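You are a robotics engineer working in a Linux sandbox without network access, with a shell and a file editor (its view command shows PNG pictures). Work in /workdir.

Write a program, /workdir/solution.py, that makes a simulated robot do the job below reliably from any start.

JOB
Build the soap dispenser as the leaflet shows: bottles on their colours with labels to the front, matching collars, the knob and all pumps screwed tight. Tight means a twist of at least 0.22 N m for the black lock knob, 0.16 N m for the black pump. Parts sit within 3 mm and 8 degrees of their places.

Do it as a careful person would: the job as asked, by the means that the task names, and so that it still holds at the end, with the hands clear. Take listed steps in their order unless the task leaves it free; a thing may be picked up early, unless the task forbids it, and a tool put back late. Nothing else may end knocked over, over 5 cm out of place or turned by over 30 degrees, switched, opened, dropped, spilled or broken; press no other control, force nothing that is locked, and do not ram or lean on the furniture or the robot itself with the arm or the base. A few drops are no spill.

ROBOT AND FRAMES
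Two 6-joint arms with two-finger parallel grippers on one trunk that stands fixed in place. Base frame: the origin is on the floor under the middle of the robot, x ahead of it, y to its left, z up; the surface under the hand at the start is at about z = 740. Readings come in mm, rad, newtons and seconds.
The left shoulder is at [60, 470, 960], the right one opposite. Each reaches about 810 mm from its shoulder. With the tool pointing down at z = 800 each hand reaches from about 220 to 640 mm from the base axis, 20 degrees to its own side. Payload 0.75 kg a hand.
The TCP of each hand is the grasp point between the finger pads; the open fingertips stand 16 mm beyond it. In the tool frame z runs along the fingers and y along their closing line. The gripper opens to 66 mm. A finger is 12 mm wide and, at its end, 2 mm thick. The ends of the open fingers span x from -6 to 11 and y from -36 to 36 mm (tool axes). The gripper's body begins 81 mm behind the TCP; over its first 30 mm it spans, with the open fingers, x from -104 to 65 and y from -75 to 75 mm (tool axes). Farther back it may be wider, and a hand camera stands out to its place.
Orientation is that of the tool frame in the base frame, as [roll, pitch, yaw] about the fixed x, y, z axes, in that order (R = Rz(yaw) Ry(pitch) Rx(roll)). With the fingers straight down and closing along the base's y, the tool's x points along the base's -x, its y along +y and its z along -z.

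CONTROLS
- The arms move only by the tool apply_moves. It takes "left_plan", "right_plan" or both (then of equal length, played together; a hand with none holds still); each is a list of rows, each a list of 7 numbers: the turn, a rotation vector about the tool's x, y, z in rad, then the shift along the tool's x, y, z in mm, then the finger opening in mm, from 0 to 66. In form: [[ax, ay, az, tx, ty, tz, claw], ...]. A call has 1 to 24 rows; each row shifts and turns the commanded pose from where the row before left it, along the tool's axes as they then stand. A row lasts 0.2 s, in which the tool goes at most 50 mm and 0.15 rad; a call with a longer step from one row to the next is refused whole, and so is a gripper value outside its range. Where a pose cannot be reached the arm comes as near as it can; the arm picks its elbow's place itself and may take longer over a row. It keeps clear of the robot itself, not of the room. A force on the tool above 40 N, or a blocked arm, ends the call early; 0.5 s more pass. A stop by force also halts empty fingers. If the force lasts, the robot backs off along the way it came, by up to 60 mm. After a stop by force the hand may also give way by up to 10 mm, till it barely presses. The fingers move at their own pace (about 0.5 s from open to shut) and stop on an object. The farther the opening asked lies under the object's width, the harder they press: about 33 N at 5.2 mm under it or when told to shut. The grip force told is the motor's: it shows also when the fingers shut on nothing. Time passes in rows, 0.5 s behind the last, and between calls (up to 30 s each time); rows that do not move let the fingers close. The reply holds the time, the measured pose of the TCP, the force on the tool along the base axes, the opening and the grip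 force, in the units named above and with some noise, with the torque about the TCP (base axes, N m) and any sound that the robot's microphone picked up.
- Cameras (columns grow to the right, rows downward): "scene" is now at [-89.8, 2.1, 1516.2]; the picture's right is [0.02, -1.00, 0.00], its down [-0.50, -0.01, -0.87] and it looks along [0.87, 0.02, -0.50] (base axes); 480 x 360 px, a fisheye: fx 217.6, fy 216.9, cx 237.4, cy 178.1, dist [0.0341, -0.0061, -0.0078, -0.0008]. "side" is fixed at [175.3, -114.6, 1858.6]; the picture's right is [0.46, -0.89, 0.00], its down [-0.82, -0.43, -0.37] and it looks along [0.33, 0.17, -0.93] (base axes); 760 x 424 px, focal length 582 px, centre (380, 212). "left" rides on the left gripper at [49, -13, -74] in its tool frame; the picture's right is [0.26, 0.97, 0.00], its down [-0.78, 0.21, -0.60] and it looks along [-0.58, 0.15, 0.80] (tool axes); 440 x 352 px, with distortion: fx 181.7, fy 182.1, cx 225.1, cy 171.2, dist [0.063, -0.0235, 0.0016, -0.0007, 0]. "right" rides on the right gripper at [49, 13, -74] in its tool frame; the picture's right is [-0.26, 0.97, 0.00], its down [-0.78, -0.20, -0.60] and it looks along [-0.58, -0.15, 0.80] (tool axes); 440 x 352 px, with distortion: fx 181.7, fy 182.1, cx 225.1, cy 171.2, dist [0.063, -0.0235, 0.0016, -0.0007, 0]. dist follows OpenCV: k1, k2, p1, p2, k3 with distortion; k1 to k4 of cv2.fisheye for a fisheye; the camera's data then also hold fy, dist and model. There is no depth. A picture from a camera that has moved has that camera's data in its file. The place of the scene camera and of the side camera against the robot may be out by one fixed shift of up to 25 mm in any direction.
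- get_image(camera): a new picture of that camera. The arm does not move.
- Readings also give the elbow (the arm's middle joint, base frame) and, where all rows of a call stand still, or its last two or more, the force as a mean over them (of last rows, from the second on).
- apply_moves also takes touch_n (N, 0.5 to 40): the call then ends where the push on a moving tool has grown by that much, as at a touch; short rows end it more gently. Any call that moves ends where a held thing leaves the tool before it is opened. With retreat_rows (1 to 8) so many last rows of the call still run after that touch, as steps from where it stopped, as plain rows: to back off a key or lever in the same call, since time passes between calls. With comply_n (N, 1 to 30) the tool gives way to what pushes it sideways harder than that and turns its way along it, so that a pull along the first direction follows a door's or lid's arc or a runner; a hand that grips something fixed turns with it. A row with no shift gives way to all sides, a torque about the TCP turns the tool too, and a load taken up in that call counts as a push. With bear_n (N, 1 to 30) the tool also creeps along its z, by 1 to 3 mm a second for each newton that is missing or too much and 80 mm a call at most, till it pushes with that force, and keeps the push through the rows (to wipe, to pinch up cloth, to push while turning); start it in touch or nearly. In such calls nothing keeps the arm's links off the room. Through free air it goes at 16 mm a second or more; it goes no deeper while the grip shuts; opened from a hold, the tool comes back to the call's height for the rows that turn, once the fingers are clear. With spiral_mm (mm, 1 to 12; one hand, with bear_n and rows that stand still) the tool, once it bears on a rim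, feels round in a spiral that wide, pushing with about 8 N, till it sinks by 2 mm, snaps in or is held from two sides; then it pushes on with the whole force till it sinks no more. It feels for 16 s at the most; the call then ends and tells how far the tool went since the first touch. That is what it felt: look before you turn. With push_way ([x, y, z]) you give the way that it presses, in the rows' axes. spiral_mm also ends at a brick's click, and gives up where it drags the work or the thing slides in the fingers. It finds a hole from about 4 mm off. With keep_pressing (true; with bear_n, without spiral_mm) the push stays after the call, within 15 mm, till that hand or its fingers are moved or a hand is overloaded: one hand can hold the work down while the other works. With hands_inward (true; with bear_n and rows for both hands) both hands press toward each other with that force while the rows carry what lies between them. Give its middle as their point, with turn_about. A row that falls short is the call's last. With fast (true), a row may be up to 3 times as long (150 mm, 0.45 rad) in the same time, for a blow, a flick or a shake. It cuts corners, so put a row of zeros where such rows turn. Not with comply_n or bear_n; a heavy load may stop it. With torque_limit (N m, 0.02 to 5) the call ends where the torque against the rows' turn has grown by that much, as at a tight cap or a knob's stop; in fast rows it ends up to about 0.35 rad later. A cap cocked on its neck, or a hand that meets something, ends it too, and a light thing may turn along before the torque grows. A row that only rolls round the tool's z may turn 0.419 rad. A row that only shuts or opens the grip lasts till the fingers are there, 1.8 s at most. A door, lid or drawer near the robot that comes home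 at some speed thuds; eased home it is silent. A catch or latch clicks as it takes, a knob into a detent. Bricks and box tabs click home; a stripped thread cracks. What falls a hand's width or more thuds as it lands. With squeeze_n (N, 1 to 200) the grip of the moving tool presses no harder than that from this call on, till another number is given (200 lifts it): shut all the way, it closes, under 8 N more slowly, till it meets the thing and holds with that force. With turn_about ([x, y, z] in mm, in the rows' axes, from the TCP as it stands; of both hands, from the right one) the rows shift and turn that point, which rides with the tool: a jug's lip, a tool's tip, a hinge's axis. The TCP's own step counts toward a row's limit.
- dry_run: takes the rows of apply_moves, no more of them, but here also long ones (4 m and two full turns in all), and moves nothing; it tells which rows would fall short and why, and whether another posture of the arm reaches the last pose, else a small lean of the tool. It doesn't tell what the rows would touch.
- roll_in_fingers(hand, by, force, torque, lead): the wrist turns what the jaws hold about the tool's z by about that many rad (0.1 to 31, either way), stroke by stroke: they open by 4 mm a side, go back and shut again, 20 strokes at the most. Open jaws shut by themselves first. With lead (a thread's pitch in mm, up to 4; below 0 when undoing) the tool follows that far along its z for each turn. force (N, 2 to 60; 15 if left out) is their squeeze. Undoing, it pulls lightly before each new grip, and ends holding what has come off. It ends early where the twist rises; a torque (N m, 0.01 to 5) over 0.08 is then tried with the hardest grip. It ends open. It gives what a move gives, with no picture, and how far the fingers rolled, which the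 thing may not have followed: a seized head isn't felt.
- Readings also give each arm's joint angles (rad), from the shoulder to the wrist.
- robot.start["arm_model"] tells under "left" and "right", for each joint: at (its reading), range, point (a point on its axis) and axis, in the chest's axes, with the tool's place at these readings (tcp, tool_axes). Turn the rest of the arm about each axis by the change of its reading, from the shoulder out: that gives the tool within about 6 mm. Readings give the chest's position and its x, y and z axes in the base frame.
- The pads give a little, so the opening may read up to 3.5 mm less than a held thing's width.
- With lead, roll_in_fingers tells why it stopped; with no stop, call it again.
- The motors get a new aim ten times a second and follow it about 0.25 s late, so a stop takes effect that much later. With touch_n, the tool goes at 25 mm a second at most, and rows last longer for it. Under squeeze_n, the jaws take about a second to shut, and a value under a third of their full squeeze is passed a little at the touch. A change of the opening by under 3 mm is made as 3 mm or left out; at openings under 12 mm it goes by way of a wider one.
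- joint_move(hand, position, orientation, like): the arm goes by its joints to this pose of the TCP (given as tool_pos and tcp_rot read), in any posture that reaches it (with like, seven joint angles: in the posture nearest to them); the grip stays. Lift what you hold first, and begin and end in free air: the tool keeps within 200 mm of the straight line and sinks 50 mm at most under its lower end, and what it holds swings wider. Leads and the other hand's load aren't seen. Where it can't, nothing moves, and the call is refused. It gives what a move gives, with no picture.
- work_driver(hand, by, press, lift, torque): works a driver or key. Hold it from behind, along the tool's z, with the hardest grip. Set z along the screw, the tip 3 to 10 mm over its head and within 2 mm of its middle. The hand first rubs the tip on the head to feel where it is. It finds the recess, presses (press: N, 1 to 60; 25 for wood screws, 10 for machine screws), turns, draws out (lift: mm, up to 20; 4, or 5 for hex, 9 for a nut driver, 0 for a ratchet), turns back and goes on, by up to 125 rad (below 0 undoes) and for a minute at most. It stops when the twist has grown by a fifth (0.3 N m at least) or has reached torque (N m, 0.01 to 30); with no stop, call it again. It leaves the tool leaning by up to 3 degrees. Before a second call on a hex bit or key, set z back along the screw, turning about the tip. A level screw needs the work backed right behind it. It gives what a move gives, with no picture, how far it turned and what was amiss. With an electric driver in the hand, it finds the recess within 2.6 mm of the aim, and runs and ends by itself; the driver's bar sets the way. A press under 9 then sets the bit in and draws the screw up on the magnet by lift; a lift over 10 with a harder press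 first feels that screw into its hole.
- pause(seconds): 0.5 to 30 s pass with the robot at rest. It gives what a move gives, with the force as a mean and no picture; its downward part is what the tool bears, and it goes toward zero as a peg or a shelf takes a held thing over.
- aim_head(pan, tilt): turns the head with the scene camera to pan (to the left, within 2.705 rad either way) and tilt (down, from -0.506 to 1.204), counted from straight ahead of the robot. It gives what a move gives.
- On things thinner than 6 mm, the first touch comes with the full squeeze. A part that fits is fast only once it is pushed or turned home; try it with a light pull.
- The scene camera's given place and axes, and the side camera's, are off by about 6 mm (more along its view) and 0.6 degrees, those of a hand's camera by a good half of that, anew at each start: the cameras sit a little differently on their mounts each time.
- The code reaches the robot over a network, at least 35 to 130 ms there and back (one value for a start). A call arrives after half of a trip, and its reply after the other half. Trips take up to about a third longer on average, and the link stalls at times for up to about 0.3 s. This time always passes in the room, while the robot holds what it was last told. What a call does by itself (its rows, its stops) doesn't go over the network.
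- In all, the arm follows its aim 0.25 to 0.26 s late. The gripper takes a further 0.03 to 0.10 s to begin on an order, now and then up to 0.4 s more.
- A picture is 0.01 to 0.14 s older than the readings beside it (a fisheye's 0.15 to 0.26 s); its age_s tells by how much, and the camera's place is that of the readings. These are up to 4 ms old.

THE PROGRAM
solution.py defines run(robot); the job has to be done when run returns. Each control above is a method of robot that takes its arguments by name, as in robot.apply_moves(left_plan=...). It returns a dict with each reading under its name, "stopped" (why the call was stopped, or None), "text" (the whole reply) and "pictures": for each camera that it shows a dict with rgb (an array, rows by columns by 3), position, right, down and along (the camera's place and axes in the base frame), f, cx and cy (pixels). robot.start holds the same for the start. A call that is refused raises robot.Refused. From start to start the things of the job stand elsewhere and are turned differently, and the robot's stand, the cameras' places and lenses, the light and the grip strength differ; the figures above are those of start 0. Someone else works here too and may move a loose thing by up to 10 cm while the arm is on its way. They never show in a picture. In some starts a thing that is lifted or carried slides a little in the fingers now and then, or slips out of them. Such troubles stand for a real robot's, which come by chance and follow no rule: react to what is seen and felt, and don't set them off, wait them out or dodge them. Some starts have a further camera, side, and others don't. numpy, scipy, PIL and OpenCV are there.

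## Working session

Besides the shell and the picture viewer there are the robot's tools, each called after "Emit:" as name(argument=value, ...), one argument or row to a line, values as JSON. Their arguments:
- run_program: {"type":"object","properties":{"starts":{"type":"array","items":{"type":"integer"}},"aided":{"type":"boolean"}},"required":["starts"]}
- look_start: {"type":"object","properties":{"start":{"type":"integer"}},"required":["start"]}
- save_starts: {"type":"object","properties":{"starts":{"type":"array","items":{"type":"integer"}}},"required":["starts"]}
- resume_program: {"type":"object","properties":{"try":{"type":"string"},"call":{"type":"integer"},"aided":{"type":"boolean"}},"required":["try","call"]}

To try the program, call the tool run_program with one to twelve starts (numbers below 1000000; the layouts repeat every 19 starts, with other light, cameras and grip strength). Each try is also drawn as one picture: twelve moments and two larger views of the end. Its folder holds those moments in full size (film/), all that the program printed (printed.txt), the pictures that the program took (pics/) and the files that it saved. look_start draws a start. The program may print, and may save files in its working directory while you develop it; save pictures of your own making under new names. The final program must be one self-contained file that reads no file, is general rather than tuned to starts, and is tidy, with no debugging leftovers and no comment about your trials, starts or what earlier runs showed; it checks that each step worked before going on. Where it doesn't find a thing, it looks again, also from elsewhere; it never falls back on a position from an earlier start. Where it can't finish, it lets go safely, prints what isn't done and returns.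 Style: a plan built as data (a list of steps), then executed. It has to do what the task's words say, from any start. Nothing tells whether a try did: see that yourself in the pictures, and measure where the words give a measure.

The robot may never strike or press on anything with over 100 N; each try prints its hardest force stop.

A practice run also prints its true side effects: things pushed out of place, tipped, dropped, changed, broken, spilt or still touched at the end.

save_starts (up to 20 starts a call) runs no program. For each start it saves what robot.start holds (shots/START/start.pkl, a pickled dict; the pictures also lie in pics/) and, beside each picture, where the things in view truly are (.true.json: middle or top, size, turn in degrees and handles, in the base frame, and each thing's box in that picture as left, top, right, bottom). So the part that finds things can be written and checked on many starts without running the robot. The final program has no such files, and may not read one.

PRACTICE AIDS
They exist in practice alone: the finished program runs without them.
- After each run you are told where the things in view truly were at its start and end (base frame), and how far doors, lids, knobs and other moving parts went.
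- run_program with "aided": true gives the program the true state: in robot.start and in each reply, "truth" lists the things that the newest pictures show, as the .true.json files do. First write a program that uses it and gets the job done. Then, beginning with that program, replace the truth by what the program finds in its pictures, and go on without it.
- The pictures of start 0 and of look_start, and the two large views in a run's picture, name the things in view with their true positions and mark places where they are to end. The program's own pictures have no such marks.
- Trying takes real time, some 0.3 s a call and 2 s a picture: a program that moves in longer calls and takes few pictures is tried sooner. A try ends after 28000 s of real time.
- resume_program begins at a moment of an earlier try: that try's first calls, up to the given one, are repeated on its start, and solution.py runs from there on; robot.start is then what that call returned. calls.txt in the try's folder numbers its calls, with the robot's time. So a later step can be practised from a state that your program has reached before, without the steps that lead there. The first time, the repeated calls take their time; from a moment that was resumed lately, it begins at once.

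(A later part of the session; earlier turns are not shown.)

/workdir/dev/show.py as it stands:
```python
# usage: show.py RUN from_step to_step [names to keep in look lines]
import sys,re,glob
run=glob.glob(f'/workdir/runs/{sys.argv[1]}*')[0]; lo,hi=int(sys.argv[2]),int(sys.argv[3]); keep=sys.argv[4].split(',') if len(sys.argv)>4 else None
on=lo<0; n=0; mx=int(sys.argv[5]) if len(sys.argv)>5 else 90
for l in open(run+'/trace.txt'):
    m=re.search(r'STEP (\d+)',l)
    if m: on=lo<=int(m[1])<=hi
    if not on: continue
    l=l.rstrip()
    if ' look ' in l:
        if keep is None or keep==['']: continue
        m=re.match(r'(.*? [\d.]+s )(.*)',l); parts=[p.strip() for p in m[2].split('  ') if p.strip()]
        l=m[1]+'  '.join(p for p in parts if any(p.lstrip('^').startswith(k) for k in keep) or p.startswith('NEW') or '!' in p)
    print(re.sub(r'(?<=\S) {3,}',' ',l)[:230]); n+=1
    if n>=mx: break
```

Emit:
run_program(
  starts=[76,80,84,93,94,85,90,79],
  aided=true,
)

```text
start 76: the program ran to its end; ended at 1535 s after 958 calls; force stops 0; side effects: none; picture: runs/031_start76/film.png
truly, at the start (base frame, mm): dispenser stand middle [512.0, 19.0, 804.0], turned 83.0 degrees; orange shampoo bottle middle [556.0, 390.0, 803.0], turned -86.0 degrees; green conditioner bottle middle [493.0, 213.0, 803.0], turned -87.0 degrees; blue shower gel bottle middle [641.0, 324.0, 803.0], turned 127.0 degrees; lock plate middle [358.0, 0.0, 756.0], turned -94.0 degrees; orange collar middle [388.0, 288.0, 744.0], turned -49.0 degrees; green collar middle [317.0, 329.0, 744.0], turned -71.0 degrees; blue collar middle [317.0, 204.0, 744.0], turned 24.0 degrees; black lock knob middle [404.0, -207.0, 749.0], turned -93.0 degrees; black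 pump middle [511.0, -213.0, 754.0], turned -90.0 degrees; black pump middle [526.0, -326.0, 823.0], turned -76.0 degrees; black pump middle [557.0, -442.0, 758.0], turned -105.0 degrees; oak plate rest middle [337.0, 2.0, 747.0], turned -94.0 degrees; leaflet middle [719.0, 13.0, 873.0], turned -85.0 degrees
truly, at the end (base frame, mm): dispenser stand middle [476.0, 36.0, 804.0], turned 72.0 degrees; orange shampoo bottle middle [464.0, -49.0, 813.0], turned 72.0 degrees; green conditioner bottle middle [492.0, 31.0, 814.0], turned 70.0 degrees; blue shower gel bottle middle [518.0, 112.0, 814.0], turned 71.0 degrees; lock plate middle [471.0, 39.0, 852.0], turned 71.0 degrees; orange collar middle [465.0, -49.0, 859.0], turned 25.0 degrees; green collar middle [491.0, 31.0, 859.0], turned 67.0 degrees; blue collar middle [519.0, 112.0, 859.0], turned 99.0 degrees; black lock knob middle [439.0, 48.0, 863.0], turned -66.0 degrees; black pump middle [573.0, 183.0, 763.0], turned -173.0 degrees; black pump middle [509.0, 111.0, 838.0], turned -83.0 degrees; black pump middle [496.0, 39.0, 838.0], turned 151.0 degrees
While trying to set the lock knob on the post: the knob catches on its way down.
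While trying to set a pump into the blue bottle: the pump is not as it was seen.
While trying to set a pump into the blue bottle: the pump is not as it was seen.
While trying to set a pump into the green bottle: the pump slipped out of the fingers.
While trying to screw the pump of the green bottle tight: the fingers missed the pump.
While trying to set a pump into the orange bottle: the pump is not as it was seen.
While trying to set a pump into the orange bottle: no hand can get at the pump.
While trying to set a pump into the orange bottle: no hand can get at the pump.
While trying to set a pump into the orange bottle: no hand can get at the pump.
While trying to set a pump into the orange bottle: no hand can get at the pump.
While trying to set a pump into the orange bottle: no hand can get at the pump.
While trying to set a pump into the orange bottle: no hand can get at the pump.
While trying to set a pump into the orange bottle: no hand can get at the pump.
While trying to set a pump into the orange bottle: no hand can get at the pump.
While trying to set a pump into the orange bottle: no hand can get at the pump.
Giving up: it was not possible to set a pump into the orange bottle. Not done: set a pump into the orange bottle; screw the pump of the orange bottle tight

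start 80: the program ran to its end; ended at 964 s after 339 calls; force stops 0; side effects: none; picture: runs/031_start80/film.png
truly, at the start (base frame, mm): dispenser stand middle [407.0, -18.0, 804.0], turned -85.0 degrees; orange shampoo bottle middle [326.0, 457.0, 803.0], turned -117.0 degrees; green conditioner bottle middle [448.0, 218.0, 803.0], turned -73.0 degrees; blue shower gel bottle middle [528.0, 333.0, 803.0], turned 129.0 degrees; lock plate middle [212.0, -8.0, 756.0], turned -87.0 degrees; orange collar middle [233.0, 296.0, 744.0], turned -79.0 degrees; green collar middle [378.0, 307.0, 744.0], turned -65.0 degrees; blue collar middle [275.0, 221.0, 744.0], turned -116.0 degrees; black lock knob middle [300.0, -201.0, 749.0], turned -97.0 degrees; black pump middle [411.0, -274.0, 823.0], turned -100.0 degrees; black pump middle [411.0, -348.0, 823.0], turned -84.0 degrees; black pump middle [411.0, -422.0, 823.0], turned -76.0 degrees; leaflet middle [619.0, -77.0, 873.0], turned -87.0 degrees; oak pump rack middle [419.0, -347.0, 794.0], turned -90.0 degrees
truly, at the end (base frame, mm): dispenser stand middle [407.0, -18.0, 804.0], turned -85.0 degrees; orange shampoo bottle middle [382.0, 66.0, 813.0], turned -85.0 degrees; green conditioner bottle middle [390.0, -19.0, 813.0], turned -85.0 degrees; blue shower gel bottle middle [398.0, -104.0, 813.0], turned -85.0 degrees; lock plate middle [212.0, -8.0, 756.0], turned -87.0 degrees; orange collar middle [233.0, 296.0, 744.0], turned -79.0 degrees; green collar middle [378.0, 307.0, 744.0], turned -65.0 degrees; blue collar middle [275.0, 221.0, 744.0], turned -116.0 degrees; black lock knob middle [300.0, -201.0, 749.0], turned -97.0 degrees; black pump middle [411.0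, -274.0, 823.0], turned -100.0 degrees; black pump middle [411.0, -348.0, 823.0], turned -84.0 degrees; black pump middle [411.0, -422.0, 823.0], turned -76.0 degrees; oak pump rack middle [419.0, -347.0, 794.0], turned -90.0 degrees
While trying to lay the lock plate over the necks: no hand can get at the plate.
While trying to lay the lock plate over the necks: no hand can get at the plate.
While trying to lay the lock plate over the necks: no hand can get at the plate.
While trying to lay the lock plate over the necks: the plate is not as it was seen.
While trying to lay the lock plate over the necks: the plate is not as it was seen.
While trying to lay the lock plate over the necks: the plate is not as it was seen.
While trying to lay the lock plate over the necks: the plate is not as it was seen.
While trying to lay the lock plate over the necks: the plate is not as it was seen.
While trying to lay the lock plate over the necks: the plate is not as it was seen.
While trying to lay the lock plate over the necks: the plate is not as it was seen.
Giving up: it was not possible to lay the lock plate over the necks. Not done: lay the lock plate over the necks; set the lock knob on the post; screw the lock knob tight; put the blue collar on its bottle; put the green collar on its bottle; put the orange collar on its bottle; set a pump into the orange bottle; screw the pump of the orange bottle tight; set a pump into the green bottle; screw the pump of the green bottle tight; set a pump into the blue bottle; screw the pump of the blue bottle tight

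start 84: the program ran to its end; ended at 842 s after 562 calls; force stops 2, the hardest at 54 N; side effects: none; picture: runs/031_start84/film.png
truly, at the start (base frame, mm): dispenser stand middle [389.0, -99.0, 804.0], turned -87.0 degrees; orange shampoo bottle middle [519.0, 372.0, 803.0], turned -111.0 degrees; green conditioner bottle middle [448.0, 175.0, 803.0], turned -134.0 degrees; blue shower gel bottle middle [460.0, 270.0, 803.0], turned -113.0 degrees; lock plate middle [246.0, -94.0, 756.0], turned -92.0 degrees; orange collar middle [235.0, 245.0, 744.0], turned -95.0 degrees; green collar middle [340.0, 280.0, 744.0], turned -81.0 degrees; blue collar middle [356.0, 132.0, 744.0], turned -90.0 degrees; black lock knob middle [342.0, -300.0, 749.0], turned -76.0 degrees; black pump middle [458.0, -277.0, 749.0], turned -125.0 degrees; black pump middle [446.0, -397.0, 823.0], turned -81.0 degrees; black pump middle [450.0, -470.0, 823.0], turned -73.0 degrees; oak plate rest middle [225.0, -93.0, 747.0], turned -92.0 degrees; leaflet middle [684.0, -1.0, 873.0], turned -85.0 degrees
truly, at the end (base frame, mm): dispenser stand middle [389.0, -99.0, 804.0], turned -87.0 degrees; orange shampoo bottle middle [367.0, -15.0, 814.0], turned -88.0 degrees; green conditioner bottle middle [371.0, -101.0, 814.0], turned -87.0 degrees; blue shower gel bottle middle [376.0, -185.0, 814.0], turned -89.0 degrees; lock plate middle [393.0, -100.0, 852.0], turned -87.0 degrees; orange collar middle [368.0, -16.0, 859.0], turned 2.0 degrees; green collar middle [371.0, -100.0, 859.0], turned 158.0 degrees; blue collar middle [376.0, -185.0, 859.0], turned -28.0 degrees; black lock knob middle [428.0, -97.0, 863.0], turned 65.0 degrees; black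 pump middle [381.0, -178.0, 838.0], turned 144.0 degrees; black pump middle [380.0, -101.0, 838.0], turned 88.0 degrees; black pump middle [359.0, -19.0, 838.0], turned -70.0 degrees; oak pump rack middle [459.0, -394.0, 794.0], turned -86.0 degrees
While trying to set a pump into the orange bottle: the fingers missed the pump.
While trying to set a pump into the orange bottle: the pump is not as it was seen.
While trying to set a pump into the green bottle: the pump is not as it was seen.
The dispenser is built.

start 93: the program ran to its end; ended at 1394 s after 1048 calls; force stops 1, the hardest at 40 N; side effects: none; picture: runs/031_start93/film.png
truly, at the start (base frame, mm): dispenser stand middle [538.0, -5.0, 804.0], turned -96.0 degrees; orange shampoo bottle middle [662.0, 314.0, 803.0], turned 70.0 degrees; green conditioner bottle middle [609.0, 211.0, 803.0], turned -110.0 degrees; blue shower gel bottle middle [505.0, 201.0, 803.0], turned -85.0 degrees; lock plate middle [368.0, 20.0, 756.0], turned -84.0 degrees; orange collar middle [404.0, 303.0, 744.0], turned -84.0 degrees; green collar middle [312.0, 268.0, 744.0], turned -119.0 degrees; blue collar middle [399.0, 188.0, 744.0], turned -43.0 degrees; black lock knob middle [411.0, -156.0, 749.0], turned -173.0 degrees; black pump middle [502.0, -224.0, 823.0], turned -95.0 degrees; black pump middle [508.0, -299.0, 823.0], turned -79.0 degrees; black pump middle [536.0, -473.0, 754.0], turned -114.0 degrees; oak plate rest middle [346.0, 18.0, 747.0], turned -84.0 degrees; oak pump rack middle [517.0, -297.0, 794.0], turned -85.0 degrees
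truly, at the end (base frame, mm): dispenser stand middle [531.0, -8.0, 804.0], turned -95.0 degrees; orange shampoo bottle middle [521.0, 78.0, 814.0], turned -96.0 degrees; green conditioner bottle middle [514.0, -7.0, 814.0], turned -96.0 degrees; blue shower gel bottle middle [507.0, -91.0, 814.0], turned -96.0 degrees; lock plate middle [535.0, -9.0, 852.0], turned -95.0 degrees; orange collar middle [521.0, 78.0, 859.0], turned -174.0 degrees; green collar middle [514.0, -7.0, 859.0], turned -35.0 degrees; blue collar middle [507.0, -92.0, 859.0], turned -75.0 degrees; black lock knob middle [570.0, -12.0, 863.0], turned -134.0 degrees; black pump middle [515.0, 71.0, 838.0], turned -44.0 degrees; black pump middle [513.0, 2.0, 838.0], turned -168.0 degrees; black pump middle [509.0, -83.0, 838.0], turned 167.0 degrees
The dispenser is built.

start 94: the program ran to its end; ended at 1836 s after 1229 calls; force stops 0; side effects: none; picture: runs/031_start94/film.png
truly, at the start (base frame, mm): dispenser stand middle [519.0, -20.0, 804.0], turned 70.0 degrees; orange shampoo bottle middle [554.0, 443.0, 803.0], turned -113.0 degrees; green conditioner bottle middle [496.0, 233.0, 803.0], turned -87.0 degrees; blue shower gel bottle middle [620.0, 340.0, 803.0], turned -65.0 degrees; lock plate middle [330.0, 1.0, 756.0], turned -90.0 degrees; orange collar middle [299.0, 193.0, 744.0], turned 156.0 degrees; green collar middle [472.0, 340.0, 744.0], turned -127.0 degrees; blue collar middle [399.0, 222.0, 744.0], turned -121.0 degrees; black lock knob middle [346.0, -210.0, 749.0], turned 103.0 degrees; black pump middle [634.0, -253.0, 823.0], turned -119.0 degrees; black pump middle [610.0, -324.0, 823.0], turned -103.0 degrees; black pump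 middle [573.0, -459.0, 754.0], turned -103.0 degrees; oak plate rest middle [309.0, 1.0, 747.0], turned -90.0 degrees
truly, at the end (base frame, mm): dispenser stand middle [532.0, 5.0, 804.0], turned 72.0 degrees; orange shampoo bottle middle [522.0, -81.0, 814.0], turned 72.0 degrees; green conditioner bottle middle [549.0, 1.0, 814.0], turned 72.0 degrees; blue shower gel bottle middle [574.0, 81.0, 814.0], turned 71.0 degrees; lock plate middle [527.0, 8.0, 852.0], turned 72.0 degrees; orange collar middle [522.0, -80.0, 859.0], turned -48.0 degrees; green collar middle [548.0, 1.0, 859.0], turned -48.0 degrees; blue collar middle [574.0, 81.0, 859.0], turned -20.0 degrees; black lock knob middle [495.0, 17.0, 863.0], turned -23.0 degrees; black pump middle [566.0, 83.0, 838.0], turned -107.0 degrees; black pump middle [546.0, -7.0, 838.0], turned -19.0 degrees; black pump middle [514.0, -77.0, 838.0], turned -116.0 degrees
While trying to set the lock knob on the post: the knob is not as it was seen.
While trying to screw the lock knob tight: the fingers missed the knob.
While trying to screw the lock knob tight: the knob does not get tight.
While trying to set a pump into the blue bottle: the pump is not as it was seen.
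The dispenser is built.

start 85: the program ran to its end; ended at 864 s after 584 calls; force stops 0; side effects: none; picture: runs/031_start85/film.png
truly, at the start (base frame, mm): dispenser stand middle [409.0, -41.0, 804.0], turned 102.0 degrees; orange shampoo bottle middle [375.0, 398.0, 803.0], turned -102.0 degrees; green conditioner bottle middle [523.0, 189.0, 803.0], turned -80.0 degrees; blue shower gel bottle middle [427.0, 280.0, 803.0], turned 103.0 degrees; lock plate middle [228.0, -95.0, 756.0], turned -96.0 degrees; orange collar middle [218.0, 134.0, 744.0], turned -74.0 degrees; green collar middle [319.0, 255.0, 744.0], turned -11.0 degrees; blue collar middle [292.0, 168.0, 744.0], turned -104.0 degrees; black lock knob middle [321.0, -242.0, 749.0], turned -94.0 degrees; black pump middle [431.0, -281.0, 823.0], turned -79.0 degrees; black pump middle [457.0, -350.0, 823.0], turned -63.0 degrees; black pump middle [516.0, -503.0, 754.0], turned -116.0 degrees; oak plate rest middle [207.0, -93.0, 747.0], turned -96.0 degrees; oak pump rack middle [464.0, -346.0, 794.0], turned -69.0 degrees; leaflet middle [687.0, 20.0, 873.0], turned -94.0 degrees
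truly, at the end (base frame, mm): dispenser stand middle [408.0, -41.0, 804.0], turned 102.0 degrees; orange shampoo bottle middle [441.0, -122.0, 814.0], turned 101.0 degrees; green conditioner bottle middle [425.0, -37.0, 814.0], turned 101.0 degrees; blue shower gel bottle middle [408.0, 46.0, 814.0], turned 100.0 degrees; lock plate middle [403.0, -42.0, 852.0], turned 101.0 degrees; orange collar middle [442.0, -122.0, 859.0], turned -116.0 degrees; green collar middle [425.0, -38.0, 859.0], turned 5.0 degrees; blue collar middle [408.0, 45.0, 859.0], turned -38.0 degrees; black lock knob middle [370.0, -49.0, 863.0], turned -72.0 degrees; black pump middle [421.0, -45.0, 838.0], turned -31.0 degrees; black pump middle [403.0, 53.0, 838.0], turned -143.0 degrees; black pump middle [433.0, -119.0, 838.0], turned -109.0 degrees; oak pump rack middle [464.0, -346.0, 794.0], turned -69.0 degrees
While trying to set a pump into the orange bottle: the pump is not as it was seen.
The dispenser is built.

start 90: the program ran to its end; ended at 852 s after 508 calls; force stops 0; side effects: none; picture: runs/031_start90/film.png
truly, at the start (base frame, mm): dispenser stand middle [512.0, -39.0, 804.0], turned -86.0 degrees; orange shampoo bottle middle [460.0, 448.0, 803.0], turned -89.0 degrees; green conditioner bottle middle [540.0, 214.0, 803.0], turned -94.0 degrees; blue shower gel bottle middle [597.0, 318.0, 803.0], turned -55.0 degrees; lock plate middle [308.0, -11.0, 756.0], turned -95.0 degrees; orange collar middle [505.0, 289.0, 744.0], turned -68.0 degrees; green collar middle [310.0, 282.0, 744.0], turned -128.0 degrees; blue collar middle [414.0, 228.0, 744.0], turned -41.0 degrees; black lock knob middle [365.0, -245.0, 749.0], turned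 -63.0 degrees; black pump middle [502.0, -274.0, 823.0], turned -113.0 degrees; black pump middle [485.0, -347.0, 823.0], turned -97.0 degrees; black pump middle [474.0, -487.0, 754.0], turned 44.0 degrees; oak plate rest middle [287.0, -9.0, 747.0], turned -95.0 degrees; oak pump rack middle [493.0, -348.0, 794.0], turned -103.0 degrees
truly, at the end (base frame, mm): dispenser stand middle [514.0, -39.0, 804.0], turned -86.0 degrees; orange shampoo bottle middle [490.0, 45.0, 813.0], turned -86.0 degrees; green conditioner bottle middle [498.0, -40.0, 813.0], turned -86.0 degrees; blue shower gel bottle middle [504.0, -125.0, 813.0], turned -86.0 degrees; lock plate middle [323.0, -7.0, 756.0], turned -88.0 degrees; orange collar middle [505.0, 289.0, 744.0], turned -68.0 degrees; green collar middle [310.0, 282.0, 744.0], turned -128.0 degrees; blue collar middle [414.0, 228.0, 744.0], turned -41.0 degrees; black lock knob middle [365.0, -245.0, 749.0], turned -63.0 degrees; black pump middle [502.0, -274.0, 823.0], turned -113.0 degrees; black pump middle [485.0, -347.0, 823.0], turned -97.0 degrees; black pump middle [474.0, -487.0, 754.0], turned 44.0 degrees; oak pump rack middle [493.0, -348.0, 794.0], turned -103.0 degrees
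While trying to lay the lock plate over the necks: the plate catches on its way down.
While trying to lay the lock plate over the necks: the plate catches on its way down.
While trying to lay the lock plate over the necks: the plate does not go all the way down.
While trying to lay the lock plate over the necks: the plate does not go all the way down.
While trying to lay the lock plate over the necks: no hand can get at the plate.
While trying to lay the lock plate over the necks: the plate is not as it was seen.
While trying to lay the lock plate over the necks: the plate does not go all the way down.
While trying to lay the lock plate over the necks: the plate catches on its way down.
While trying to lay the lock plate over the necks: the plate catches on its way down.
Giving up: it was not possible to lay the lock plate over the necks. Not done: lay the lock plate over the necks; set the lock knob on the post; screw the lock knob tight; put the blue collar on its bottle; put the green collar on its bottle; put the orange collar on its bottle; set a pump into the orange bottle; screw the pump of the orange bottle tight; set a pump into the green bottle; screw the pump of the green bottle tight; set a pump into the blue bottle; screw the pump of the blue bottle tight

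start 79: the program ran to its end; ended at 1052 s after 675 calls; force stops 0; side effects: none; picture: runs/031_start79/film.png
truly, at the start (base frame, mm): dispenser stand middle [475.0, -101.0, 804.0], turned -106.0 degrees; orange shampoo bottle middle [454.0, 327.0, 803.0], turned -95.0 degrees; green conditioner bottle middle [528.0, 91.0, 803.0], turned -128.0 degrees; blue shower gel bottle middle [449.0, 224.0, 803.0], turned -79.0 degrees; lock plate middle [288.0, -45.0, 756.0], turned -71.0 degrees; orange collar middle [321.0, 194.0, 744.0], turned -116.0 degrees; green collar middle [334.0, 288.0, 744.0], turned -136.0 degrees; blue collar middle [411.0, 138.0, 744.0], turned -83.0 degrees; black lock knob middle [368.0, -330.0, 749.0], turned -161.0 degrees; black pump middle [522.0, -363.0, 823.0], turned -110.0 degrees; black pump middle [509.0, -436.0, 823.0], turned -94.0 degrees; black pump middle [483.0, -552.0, 754.0], turned 6.0 degrees; oak plate rest middle [267.0, -52.0, 747.0], turned -71.0 degrees
truly, at the end (base frame, mm): dispenser stand middle [469.0, -101.0, 804.0], turned -105.0 degrees; orange shampoo bottle middle [474.0, -14.0, 814.0], turned -105.0 degrees; green conditioner bottle middle [452.0, -97.0, 814.0], turned -106.0 degrees; blue shower gel bottle middle [431.0, -179.0, 814.0], turned -106.0 degrees; lock plate middle [472.0, -103.0, 852.0], turned -105.0 degrees; orange collar middle [473.0, -15.0, 859.0], turned -75.0 degrees; green collar middle [452.0, -97.0, 859.0], turned -57.0 degrees; blue collar middle [431.0, -179.0, 859.0], turned -30.0 degrees; black lock knob middle [507.0, -111.0, 863.0], turned -44.0 degrees; black pump middle [444.0, -94.0, 838.0], turned -106.0 degrees; black pump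 middle [474.0, -6.0, 838.0], turned 179.0 degrees; black pump middle [424.0, -173.0, 838.0], turned -130.0 degrees; oak pump rack middle [521.0, -438.0, 794.0], turned -100.0 degrees
While trying to put the blue collar on its bottle: the blue collar is not as it was seen.
The dispenser is built.
```

```bash
cd /workdir; python3 dev/show.py 031_start80 3 3 plat 24 | cut -c1-170; echo; python3 dev/show.py 031_start90 3 3 plat,grbo,stan 64 | cut -c1-200
```

```text
#115 t217 STEP 3 lay the lock plate over the necks
#115 t217  plan plate NONE
#118 t225 look r take>inspect 2.1s plat! 0.19/274 (543,-455,0|-14)
#120 t229 look r take>inspect 2.4s plat! 0.24/272 (543,-455,0|-14)
#122 t234 look r take>inspect 2.3s plat! 0.24/275 (543,-455,0|-14)
#122 t234  TROUBLE no hand can get at the plate
#124 t238 grip [1] 66.0 -> 65.9 F(0,-0,-2) grip 0.1
#127 t242 look r seek 2.7s plat! 0.16/244 (543,-455,0|-14)
#129 t247 look r seek 3.3s plat! 0.10/249 (543,-455,0|-14)
#131 t254 look r seek 2.2s plat! 0.20/205 (543,-455,0|-14)
#133 t260 look r seek 2.9s plat! 0.17/244 (543,-455,0|-14)
#135 t265  SPOUT turned 5.0
#135 t265 look r seek 4.9s plat! 0.23/171 (544,-454,0|-14)
#137 t272 look r seek 2.7s plat! 0.07/162 (544,-454,0|-14)
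#139 t277 look r seek 4.0s plat! 0.15/116 (543,-455,0|-14)
#141 t284 look r seek 4.7s plat! 0.20/117 (543,-455,0|-14)
#143 t291 look r seek 3.7s plat! 0.05/24 (544,-454,0|-14)
#145 t299 look r seek 5.4s plat! 0.39/61 (544,-455,0|-14)
#147 t307 look r seek 4.7s NEW plat rack 0.96/258 (4,-1,0|-0)  plat 1.00/37 (324,-289,0|-3)
#147 t307  plan plate NONE
#149 t315 look r take>inspect 4.0s plat! 0.02/254 (324,-289,0|-3)
#151 t322 look r take>inspect 5.9s plat! 0.01/239 (324,-289,0|-3)
#153 t333 look r take>inspect 5.5s plat! 0.01/231 (324,-289,0|-3)
#153 t333  TROUBLE no hand can get at the plate

#115 t224 STEP 3 lay the lock plate over the necks
#115 t224  plan plate right h0 cost 2.0 lean 0.55
#119 t236 look r take 0.3s grbo 0.80/157 (6,2,0|1)  stan 0.81/51 (5,2,-0|-1)  plat 0.72/281 (6,1,-1|0)
#121 t238 look r take 0.3s grbo 0.78/184 (7,2,0|1)  stan 0.73/57 (6,2,-0|-1)  plat 0.61/179 (6,1,-1|0)
#122 t240 settle [1] True off 0.9 4mrad z 0.5 q3 1.42
#123 t241 grip [1] 0 -> 31.3 F(-3,-7,2) grip 33.2
#125 t242 look r take 0.3s grbo 0.82/186 (7,2,0|0)  stan 0.68/38 (6,2,-0|-1)  ^plat 0.72/116 (5,1,-0|0)
#125 t242  plan plate right h0 cost 0.7 lean 0.56
#127 t246 look r put 0.6s grbo 0.68/27 (7,2,0|0)  ^plat 0.78/132 (5,1,1|0)
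#129 t248 settle [2] True off 0.6 4mrad z 8.8 q3 0.79
#130 t248 look r put>aim 0.4s grbo 0.62/33 (7,2,0|0)  ^plat 0.78/132 (5,2,1|1)
#133 t251 settle [3] True off 0.4 6mrad z 10.3 q3 0.79
#135 t258 lower [2] False (0.5,0.4,1.1) F(-4,-5,-1) w 31.3
#136 t259 settle [0] True off 0.6 8mrad z 5.8 q3 0.78
#137 t259 look r put>aim 0.5s grbo 0.66/32 (7,2,0|0)  ^plat 0.76/134 (5,2,0|0)
#141 t263 settle [4] True off 0.3 16mrad z 9.4 q3 0.78
#143 t270 lower [2] False (0.3,0.3,-0.6) F(3,4,-0) w 31.3
#146 t273 settle [2] True off 0.6 16mrad z 5.1 q3 0.76
#147 t273 look r put>aim 0.5s grbo 0.66/29 (7,2,0|0)  ^plat 0.78/132 (5,2,-0|0 t2:2)
#148 t275 settle [1] True off 1.6 6mrad z 9.5 q3 0.83
#149 t275 look r put>aim 0.2s grbo 0.70/26 (7,2,0|0)  ^plat 0.80/133 (5,3,0|0)
#155 t280 settle [6] False off 0.9 7mrad z 7.5 q3 0.85
#157 t287 lower [2] False (1.2,-2.5,1.6) F(-1,1,1) w 31.3
#158 t288 settle [0] True off 3.2 9mrad z 7.2 q3 0.84
#159 t288 look r put>aim 0.5s grbo 0.68/26 (7,2,0|0)  ^plat 0.83/130 (6,2,-0|1)
#161 t290 settle [2] True off 0.4 9mrad z 7.6 q3 0.85
#163 t297 lower [2] False (0.5,-1.0,0.4) F(5,4,0) w 31.3
#164 t298 settle [0] True off 3.0 17mrad z 4.6 q3 0.85
#165 t298 look r put>aim 0.2s grbo 0.70/32 (7,2,0|0)  ^plat 0.80/132 (6,2,0|1 t2:1)
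#166 t300 settle [1] True off 1.4 5mrad z 7.5 q3 0.85
#167 t300 look r put>aim 0.2s grbo 0.83/24 (7,2,0|0)  ^plat 0.82/130 (5,3,0|0)
#172 t304 settle [5] True off 0.8 7mrad z 9.0 q3 0.85
#174 t311 lower [2] False (-1.7,-1.5,-1.8) F(-0,0,0) w 31.3
#175 t312 settle [0] True off 2.4 7mrad z 4.7 q3 0.88
#176 t312 look r put>aim 0.2s grbo 0.84/27 (7,2,0|0)  ^plat 0.83/131 (6,2,-0|0 t2:2)
#177 t314 settle [1] True off 0.2 7mrad z 4.1 q3 0.94
#178 t314 look r put>aim 0.2s grbo 0.80/30 (7,2,0|0)  ^plat 0.82/130 (6,2,-0|0)
#179 t315 settle [1] True off 0.3 9mrad z 7.7 q3 0.94
#181 t322 lower [2] False (-2.6,-2.1,1.0) F(0,0,0) w 31.3
#182 t323  TROUBLE the plate catches on its way down
#184 t324 look r recover>recover 1.0s grbo 0.80/18 (7,2,0|0)  ^plat 0.82/129 (5,2,-0|1)
#186 t326 look r recover>recover 0.4s grbo 0.79/17 (7,2,0|0)  ^plat 0.82/128 (5,2,-0|0)
#186 t326  plan plate right h0 cost 2.6 lean 0.68
#188 t328 look r put 0.2s ^plat 0.80/130 (6,3,0|1)
#189 t330 settle [1] True off 0.8 9mrad z 11.9 q3 0.92
#190 t330 look r put>aim 0.2s grbo 0.86/16 (7,2,0|0)  ^plat 0.82/129 (6,2,0|1)
#195 t334 settle [5] True off 0.5 9mrad z 11.1 q3 0.92
#197 t341 lower [2] True (0.3,1.5,-2.9) F(3,3,-0) w 31.3
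#197 t341 settle [0] True off 0.7 12mrad z 6.1 q3 0.92
#198 t341 look r put>aim 0.4s grbo 0.86/41 (7,2,0|0)  ^plat 0.82/128 (5,2,-0|2 t1:2)
#199 t342 settle [1] True off 2.3 8mrad z 6.5 q3 0.95
#200 t342 look r put>aim 0.2s grbo 0.89/34 (6,1,-1|0)  ^plat 0.86/130 (5,1,-1|1 t1:2)
#201 t344 settle [1] True off 0.2 13mrad z 6.9 q3 0.95
#203 t351 lower [2] False (3.1,2.2,3.5) F(3,2,6) w 31.3
#204 t352 settle [0] True off 2.8 9mrad z 5.7 q3 0.94
#205 t352 look r put>aim 0.2s grbo 0.88/26 (5,1,-0|-1)  ^plat 0.85/127 (6,2,-1|1)
#207 t354 settle [2] True off 0.6 29mrad z 8.5 q3 0.94
#209 t361 lower [2] False (3.1,1.5,3.1) F(2,1,5) w 31.3
#210 t362 settle [0] True off 1.9 12mrad z 4.3 q3 0.94
#211 t362 look r put>aim 0.2s grbo 0.79/34 (6,1,0|-1)  ^plat 0.78/119 (6,1,-0|1 t6:6)
#212 t364 settle [1] True off 0.3 23mrad z 8.8 q3 1.05
#213 t364 look r put>aim 0.6s grbo 0.79/33 (6,2,0|-1)  ^plat 0.72/121 (6,2,0|1)
#213 t364 settle [0] True off 0.1 24mrad z 9.0 q3 1.05
#215 t371 lower [2] False (1.8,1.1,4.9) F(1,-1,6) w 31.3
```

```bash
cd /workdir; ls; ls runs | tail -30; wc -l src/*.py; cat dev/mk.sh
```

```text
dev
pics
runs
shots
solution.py
src
start0
027_start2
027_start7
028_start10
028_start4
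028_start5
028_start7
029_start38
029_start39
029_start41
029_start43
029_start44
029_start46
029_start47
029_start49
029_start50
029_start52
029_start53
029_start55
030_start57
030_start65
030_start66
030_start74
031_start76
031_start79
031_start80
031_start84
031_start85
031_start90
031_start93
031_start94
  174 src/10_math.py
  205 src/20_motion.py
  188 src/30_shapes.py
  119 src/40_belief.py
  300 src/50_vision.py
  193 src/55_search.py
  216 src/60_planning.py
  156 src/70_cell.py
  330 src/80_steps.py
   81 src/90_run.py
 1962 total
# usage: mk.sh [stop_at] [resume snapshot]
cd /workdir; { cat src/*.py dev/snap.py; echo "STOP_AT=${1:-99}; RESUME='${2:-}'; ONLY=[${3:-}]"; cat dev/harness.py; } > solution.py; python3 -c "exec(open('solution.py').read())" && echo built
```

```bash
cd /workdir; cat src/80_steps.py
```

```text
# ---------------------------------------------------------------- taking and putting

HOVER = 8.0
HEMMED_IN = 8.0  # the cost of a grip from which a part had better lie elsewhere
PECKS = 1.3 * np.array([[0, 0, 0], [0, 0, 0], [1, 0, 0], [-1, 0, 0], [0, 1, 0], [0, -1, 0]])


def survey(cell, step):
    """Finds every thing of the job, and with that the offsets of both arms."""
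    cell.link.call("aim_head", pan=0.0, tilt=0.95)
    for arm in cell.arms.values():
        cell.park(arm)
    cell.look_over()
    while cell.unseen:
        side, x, y, yaw = cell.unseen.pop(0)
        cell.look_at(patch(x, y, 130), [side], cell.things, yaw=yaw, distances=(240, 310))
    for thing in cell.things:
        if thing.kind in LOOKOUTS and thing.kind != "leaflet":
            cell.seek(thing)
    feet = np.vstack([apply(thing.pose(), thing.shape.skin) for thing in cell.things if thing.kind in LOOKOUTS and thing.known])
    cell.ground = cv2.convexHull(feet[feet[:, 2] < TABLE + 20, :2].astype(np.float32))
    return True


def aim(cell, arm, goal, point, within):
    """Moves and looks by turns till a point of the tool hovers a short dip above a goal that follows the belief."""
    for _ in range(3):
        arm.settle(goal(), point, 4.0, HOVER, 4.0)
        cell.look(arm)
        off, turn = arm.miss(goal(), point)
        if off < 5 and turn < 0.03:
            break
    arm.settle(goal(), point, within, HOVER, 4.0)


def holds(arm, thing):
    return abs(arm.width() + 1 - thing.handling.width) < 4.5


def lift(arm, thing, rise):
    """Raises a part that has just been gripped; one that lies under the robot's platform is drawn out first."""
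    tool, under = arm.pose(), PLATFORM_EDGE + 12 - apply(thing.pose(), thing.shape.skin)[:, 0].min()
    if under > 0:
        tool = shifted(tool, (under, 0, 7))
        if not arm.follow(arm.line(lifted(arm.pose(), 7), 10.0) + arm.line(tool, 10.0, lifted(arm.pose(), 7)), free=False):
            return False
    return arm.go(within_reach(arm.side, lifted(tool, rise)), 15.0, free=False)


def take(cell, thing, move):
    """Comes at a part from behind the grasp, looking as it goes, grips it and lifts it."""
    if move.cost == np.inf:
        cell.inspect(thing)
        raise Trouble(f"no hand can get at the {thing.kind}")
    arm, handling, grasp, planned = move.arm, move.handling, move.grasp, thing.pose() @ move.grasp

    def check_place():
        distance, turn = apart(thing.pose() @ grasp, planned)
        if thing.astray or distance > 20 or turn > 0.25 or thing.shape is SHAPES[thing.kind] and thing.kind in LABELLED:
            raise Trouble(f"the {thing.kind} is not as it was seen")

    arm.claw, thing.handling, cell.tried = handling.opening, handling, (arm, planned)
    cell.travel(arm, within_reach(arm.side, backed(planned, STANDOFF)))
    if thing not in cell.look(arm):
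        thing.astray = True
    check_place()
    arm.go(backed(thing.pose() @ grasp, 8), 20.0)
    cell.look(arm)
    check_place()
    arm.settle(thing.pose() @ grasp, (0, 0, handling.depth), slack=1.5)
    arm.grip(0)
    if not holds(arm, thing):
        thing.doubt(thing.slack)
        raise Trouble(f"the fingers missed the {thing.kind}")
    for other in cell.things:
        if other.carrier is thing:
            other.put(other.pose(), SURE)
    rise = 110 if thing.carrier or thing.kind == "pump" else 45
    aside = apply(inverse(arm.pose()) @ thing.pose(), handling.pinch)[1] * arm.pose()[:3, 1]
    thing.put(shifted(thing.pose(), -aside), GRIPPED, arm.hand)
    if not lift(arm, thing, rise):
        raise Trouble(f"the {thing.kind} did not come up")
    cell.look(arm)


def lower(arm, point, rim):
    """Dips a point of the tool past the level of a rim, wiggling where the part catches; tells whether it got past."""
    if arm.level(point) > rim - 2.5 and arm.dip(point, rim - 12) and arm.level(point) > rim - 2.5:
        q = arm.dipped(arm.joints(), point, rim - 10)
        goal, angles, radii = forward(arm.side, q), np.arange(24) * np.pi / 4, np.r_[np.linspace(1.5, 5, 22), 2.5, 0]
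        circling = [spun(shifted(goal, radius * rz(angle)[:, 0]), apply(goal, point), 0.005 * radius * np.sin(0.6 * angle))
                    for angle, radius in zip(angles, radii)]
        arm.follow([arm.trimmed(q, pose, point) for pose in circling], free=False)
    return arm.level(point) < rim - 2.5


def put(cell, thing, move):
    """Lowers a held part past each rim onto its seat, and lets go of it."""
    arm, carrier, rims = move.arm, move.seats.carrier, move.seats.rims

    def seat():
        return carrier.pose() @ move.seat if carrier else move.seat

    def goal(height):
        return lifted(seat(), height) @ inverse(thing.pose()) @ arm.pose()

    def height():
        return thing.pose()[2, 3] - seat()[2, 3]

    def check_grip():
        if not holds(arm, thing):
            raise Trouble(f"the {thing.kind} slipped out of the fingers")

    cell.tried = arm, goal(0)
    cell.travel(arm, goal(max(rims, default=0) + 18))
    thing.doubt(0.5 * GRIPPED)
    cell.look(arm)
    for rim in rims:
        for attempt, peck in enumerate(PECKS):
            check_grip()
            depth = (rims[-1] - rim) * (thing.kind == "pump")
            point = apply(inverse(arm.pose()) @ thing.pose(), (0, 0, depth))
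            if attempt or height() > rim + 5:
                aim(cell, arm, lambda: shifted(goal(rim), peck), point, 1.5 if depth else 0.5)
            if lower(arm, point, seat()[2, 3] + rim + depth):
                break
            arm.dip(point, arm.level(point) + HOVER)
            thing.doubt(0.5 * GRIPPED)
        else:
            raise Trouble(f"the {thing.kind} catches on its way down")
    point = apply(inverse(arm.pose()), thing.pose()[:3, 3])
    if height() > 8:
        arm.go(goal(2), 5.0, free=False)
    if height() > 1:
        arm.dip(point, seat()[2, 3] - 7)
    check_grip()
    thing.doubt(0.5 * GRIPPED)
    cell.look(arm)
    if height() > 4.5 or thing.pose()[:3, 2] @ seat()[:3, 2] < np.cos(0.2):
        raise Trouble(f"the {thing.kind} does not go all the way down")
    slack = PERCHED if carrier else STANDING if upright(seat()) else LYING
    if carrier:
        thing.put(seat(), SET_DOWN, carrier)
        carrier.doubt(JOSTLED)
    else:
        thing.put(shifted(seat(), (thing.pose() - seat())[:3, 3] * [1, 1, 0]), 0.4 * slack)
    thing.slack = slack
    arm.let_go(thing.handling.opening, 50)
    cell.confirm(thing, arm)


def note_fall(thing):
    thing.put(frame(rz(heading(thing.pose())), np.r_[thing.pose()[:2, 3], TABLE]), STANDING)
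    thing.astray = thing.fallen = True


def set_aside(cell, thing):
    """Sets a held part down on a spare seat; where it hangs too askew for that, it is lowered there as it is."""
    arm, spares = cell.arms[thing.carrier.side], spare_seats(cell, thing)
    for move in (plan_move(cell, thing, spare, False) for spare in spares):
        if move.cost < np.inf:
            return put(cell, thing, move)
    spots = np.vstack([spare.poses[:, :3, 3] for spare in spares if not spare.carrier] or [[*thing.pose()[:2, 3], TABLE]])
    spot, skin = spots[np.argmin(norm(spots - thing.pose()[:3, 3]))], apply(thing.pose(), thing.shape.skin)
    goal = shifted(arm.pose(), spot - [*skin.mean(0)[:2], skin[:, 2].min()])
    cell.travel(arm, lifted(goal, 40))
    arm.go(within_reach(arm.side, goal), 10.0, free=False)
    note_fall(thing)
    arm.let_go(thing.handling.opening, 50)


def seated(thing, seats):
    """Where a part lies on one of the seats, that seat turned as the part is; else None."""
    error = inverse(seats.carrier.pose() @ seats.poses[0]) @ thing.pose()
    turn = norm(turn_of(error[:3, :3])) if len(seats.poses) == 1 else np.arccos(min(error[2, 2], 1))
    if norm(error[:2, 3]) < 4.5 and abs(error[2, 3]) < 3.5 and turn < np.radians(6):
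        return thing.pose() @ inverse(error) @ frame(rz(heading(error) * (len(seats.poses) > 1)))
    return None


def fit_part(cell, step):
    """Tells whether a part is in its place on the stand; if not, brings it there, or to a spare seat on its way."""
    stand = cell.thing("stand")
    yaws = [0.0] if step.kind in (*LABELLED, "plate") else np.arange(12) * np.pi / 6
    seats = Seats(stand, np.array([frame(rz(yaw), step.place) for yaw in yaws]), step.rims)
    loose = [thing for thing in cell.things if thing.kind == step.kind and not thing.fixed]
    thing = min(loose, key=lambda thing: (not thing.held, thing.carrier is not stand, thing.astray, thing.carrier is None))
    if not thing.held:
        cell.seek(thing)
        if thing.kind in LABELLED:
            cell.seek_label(thing)
        if seated(thing, seats) is not None:
            thing.put(seated(thing, seats), SEATED + TURNED * [0, 0, thing.kind == "pump", 0, 0, 0], stand)
            thing.fixed = stand.fixed = True
            return True
        take(cell, thing, plan_move(cell, thing, seats))
    move = plan_move(cell, thing, seats)
    put(cell, thing, move) if move.cost < np.inf else set_aside(cell, thing)
    return False


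def make_room(cell, step):
    """Tells whether the finished dispenser would leave each lying pump within reach; if not, moves one of them aside."""
    def grip(thing, *obstacles):
        return plan_move(cell, thing, Seats(None, thing.pose()[None], ()), False, obstacles)

    dispenser = fixture("dispenser", cell.thing("stand").pose())
    for thing in cell.things:
        if thing.kind == step.kind and not thing.carrier and grip(thing, dispenser).cost > HEMMED_IN:
            cell.inspect(thing)
            cell.seek(thing)
            if grip(thing, dispenser).cost > grip(thing).cost + HEMMED_IN:
                take(cell, thing, grip(thing))
        if thing.held:
            set_aside(cell, thing)
            return False
    return True


# ---------------------------------------------------------------- screwing

Thread = namedtuple("Thread", "pinch width pitch turn twist")  # height and width of the grip; mm a turn; rad and N m till tight
THREADS = {"knob": Thread(10.5, 28.0, 1.25, 39.0, 0.22), "pump": Thread(38.0, 23.0, 3.0, 12.7, 0.16)}
STROKE_LEANS = (0.0, 0.15, 0.3, 0.45, 0.6, 0.75, 0.9)


def screwing_pose(thing, yaw, lean):
    R = pointing(yaw, lean)
    return frame(R, thing.pose()[:3, 3] + (THREADS[thing.kind].pinch + 4 * lean) * UP - 11 * R[:, 2])


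def plan_strokes(cell, thing, opening):
    """The arm and the lean that allow the longest strokes, and the yaws at which these end and begin."""
    scenery, options = cell.scenery(thing), []
    for arm in cell.arms.values():
        yaws = np.arctan2(*(thing.pose()[:3, 3] - shoulder(arm.side))[[1, 0]]) + np.arange(-60, 61) * 0.05
        for lean in STROKE_LEANS:
            tools = np.array([screwing_pose(thing, yaw, lean) for yaw in yaws])
            costs = np.maximum(strain(arm, tools), crowding(scenery, tools, opening))
            bounds = np.flatnonzero(np.diff(np.r_[0, costs < 1.9, 0])).reshape(-1, 2)
            options += [((yaws[b - 1] - yaws[a]) * (1 - 0.3 * lean - 0.1 * arm.parked), arm, lean, yaws[a], yaws[b - 1]) for a, b in bounds]
    if not options or max(option[0] for option in options) < 0.2:
        raise Trouble(f"no hand can turn the {thing.kind}")
    return max(options, key=lambda option: option[0])[1:]


class Stroke:
    """A clockwise turn of a hand that grips a screwed part; an upright hand turns by its last joint alone."""

    def __init__(self, arm, centre, lean):
        self.arm, self.centre, self.lean = arm, centre, lean
        self.joints, self.start, self.asked = arm.joints(), arm.pose(), 0.0

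    def on(self, angle, pace, **options):
        count = int(abs(angle) / pace - 1e-6) + 1
        angles = self.asked + angle * np.arange(1, count + 1) / count
        self.asked += angle
        if self.lean:
            path = [joints_for(self.arm.side, within_reach(self.arm.side, spun(self.start, self.centre, -a))) for a in angles]
        else:
            path = [self.joints + np.r_[np.zeros(5), SIDE[self.arm.side] * a] for a in angles]
        free = self.arm.follow(path, free=False, **options)
        if not free:
            self.asked = self.made()
        return free

    def made(self):
        if self.lean:
            return self.asked + wrap(heading(self.start) - heading(self.arm.pose()) - self.asked)
        return SIDE[self.arm.side] * (self.arm.joints() - self.joints)[5]

    def twist(self):
        return self.arm.twist_about(self.centre)

    def wring(self, span, idle, needed):
        """Adds twist in small steps; tells whether it has come to more than is needed."""
        twists = []
        while self.asked < span and len(twists) < 12:
            self.on(0.03, 0.03)
            twists.append(self.twist() - idle)
            if twists[-1] > needed + 0.11 or len(twists) > 5 and min(twists[-4:]) > 1.05 * needed:
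                return True
        return False


def tighten(cell, step):
    """Screws the part at a place down, stroke by stroke, till it takes the twist."""
    stand, thread, spout = cell.thing("stand"), THREADS[step.kind], step.kind == "pump"
    place = apply(stand.pose(), step.place)
    thing = min((thing for thing in cell.things if thing.kind == step.kind and thing.fixed), key=lambda thing: norm(thing.pose()[:3, 3] - place))
    opening, idle = OPEN if spout else 50.0, []
    arm, lean, last, first = plan_strokes(cell, thing, opening)
    askew = np.clip((np.pi - first + last) / 2 + 0.2, 0.45, 1.1)
    pace, stopped_at = 0.12 if lean else 0.4, None
    for _ in range(int(3 * thread.turn / (first - last)) + 6):
        yaw = first - spout * max(0.0, (first - heading(thing.pose()) + np.pi / 2 + askew) % np.pi - 2 * askew)
        arm.claw = opening
        if stopped_at is None:
            cell.travel(arm, backed(screwing_pose(thing, yaw, lean), 45))
        else:
            Stroke(arm, thing.pose()[:3, 3], lean).on(stopped_at - yaw, pace)
        cell.look(arm)
        arm.settle(screwing_pose(thing, yaw, lean), (0, 0, 11))
        if abs(arm.grip(0) + 1 - thread.width) > 4.5:
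            raise Trouble(f"the fingers missed the {thing.kind}")
        stroke, span = Stroke(arm, thing.pose()[:3, 3], lean), yaw - last
        brisk = np.clip(thread.turn - 0.7 - thing.turned, 0, span)
        free = brisk < 0.05 or stroke.on(brisk, pace, torque_limit=1.3 * thread.twist)
        if free and brisk > 0.3:
            idle.append(stroke.twist())
        rest = max(np.median(idle), 0.0) if idle else 0.08
        while free and stroke.asked < span - 0.05 and stroke.twist() - rest < 0.7 * thread.twist:
            free = stroke.on(min(span - stroke.asked, 0.7), 0.06, torque_limit=thread.twist)
        tight = (not free or stroke.twist() - rest >= 0.7 * thread.twist) and stroke.wring(span + 0.1, rest, thread.twist)
        made = stroke.made()
        thing.turned, stopped_at = thing.turned + made, yaw - made
        turned_pose = spun(lifted(thing.pose(), -made * thread.pitch / (2 * np.pi)), thing.pose()[:3, 3], -made)
        thing.put(turned_pose, TURNED, stand)
        stand.doubt(JOSTLED)
        arm.let_go(opening, 50 if tight else 35 * spout)
        if tight:
            cell.look(arm)
            if thing.turned < 0.8 * thread.turn:
                raise Trouble(f"the {thing.kind} jams before it is down")
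            return True
        if thing.turned > 1.15 * thread.turn + 3:
            break
    raise Trouble(f"the {thing.kind} does not get tight")
```

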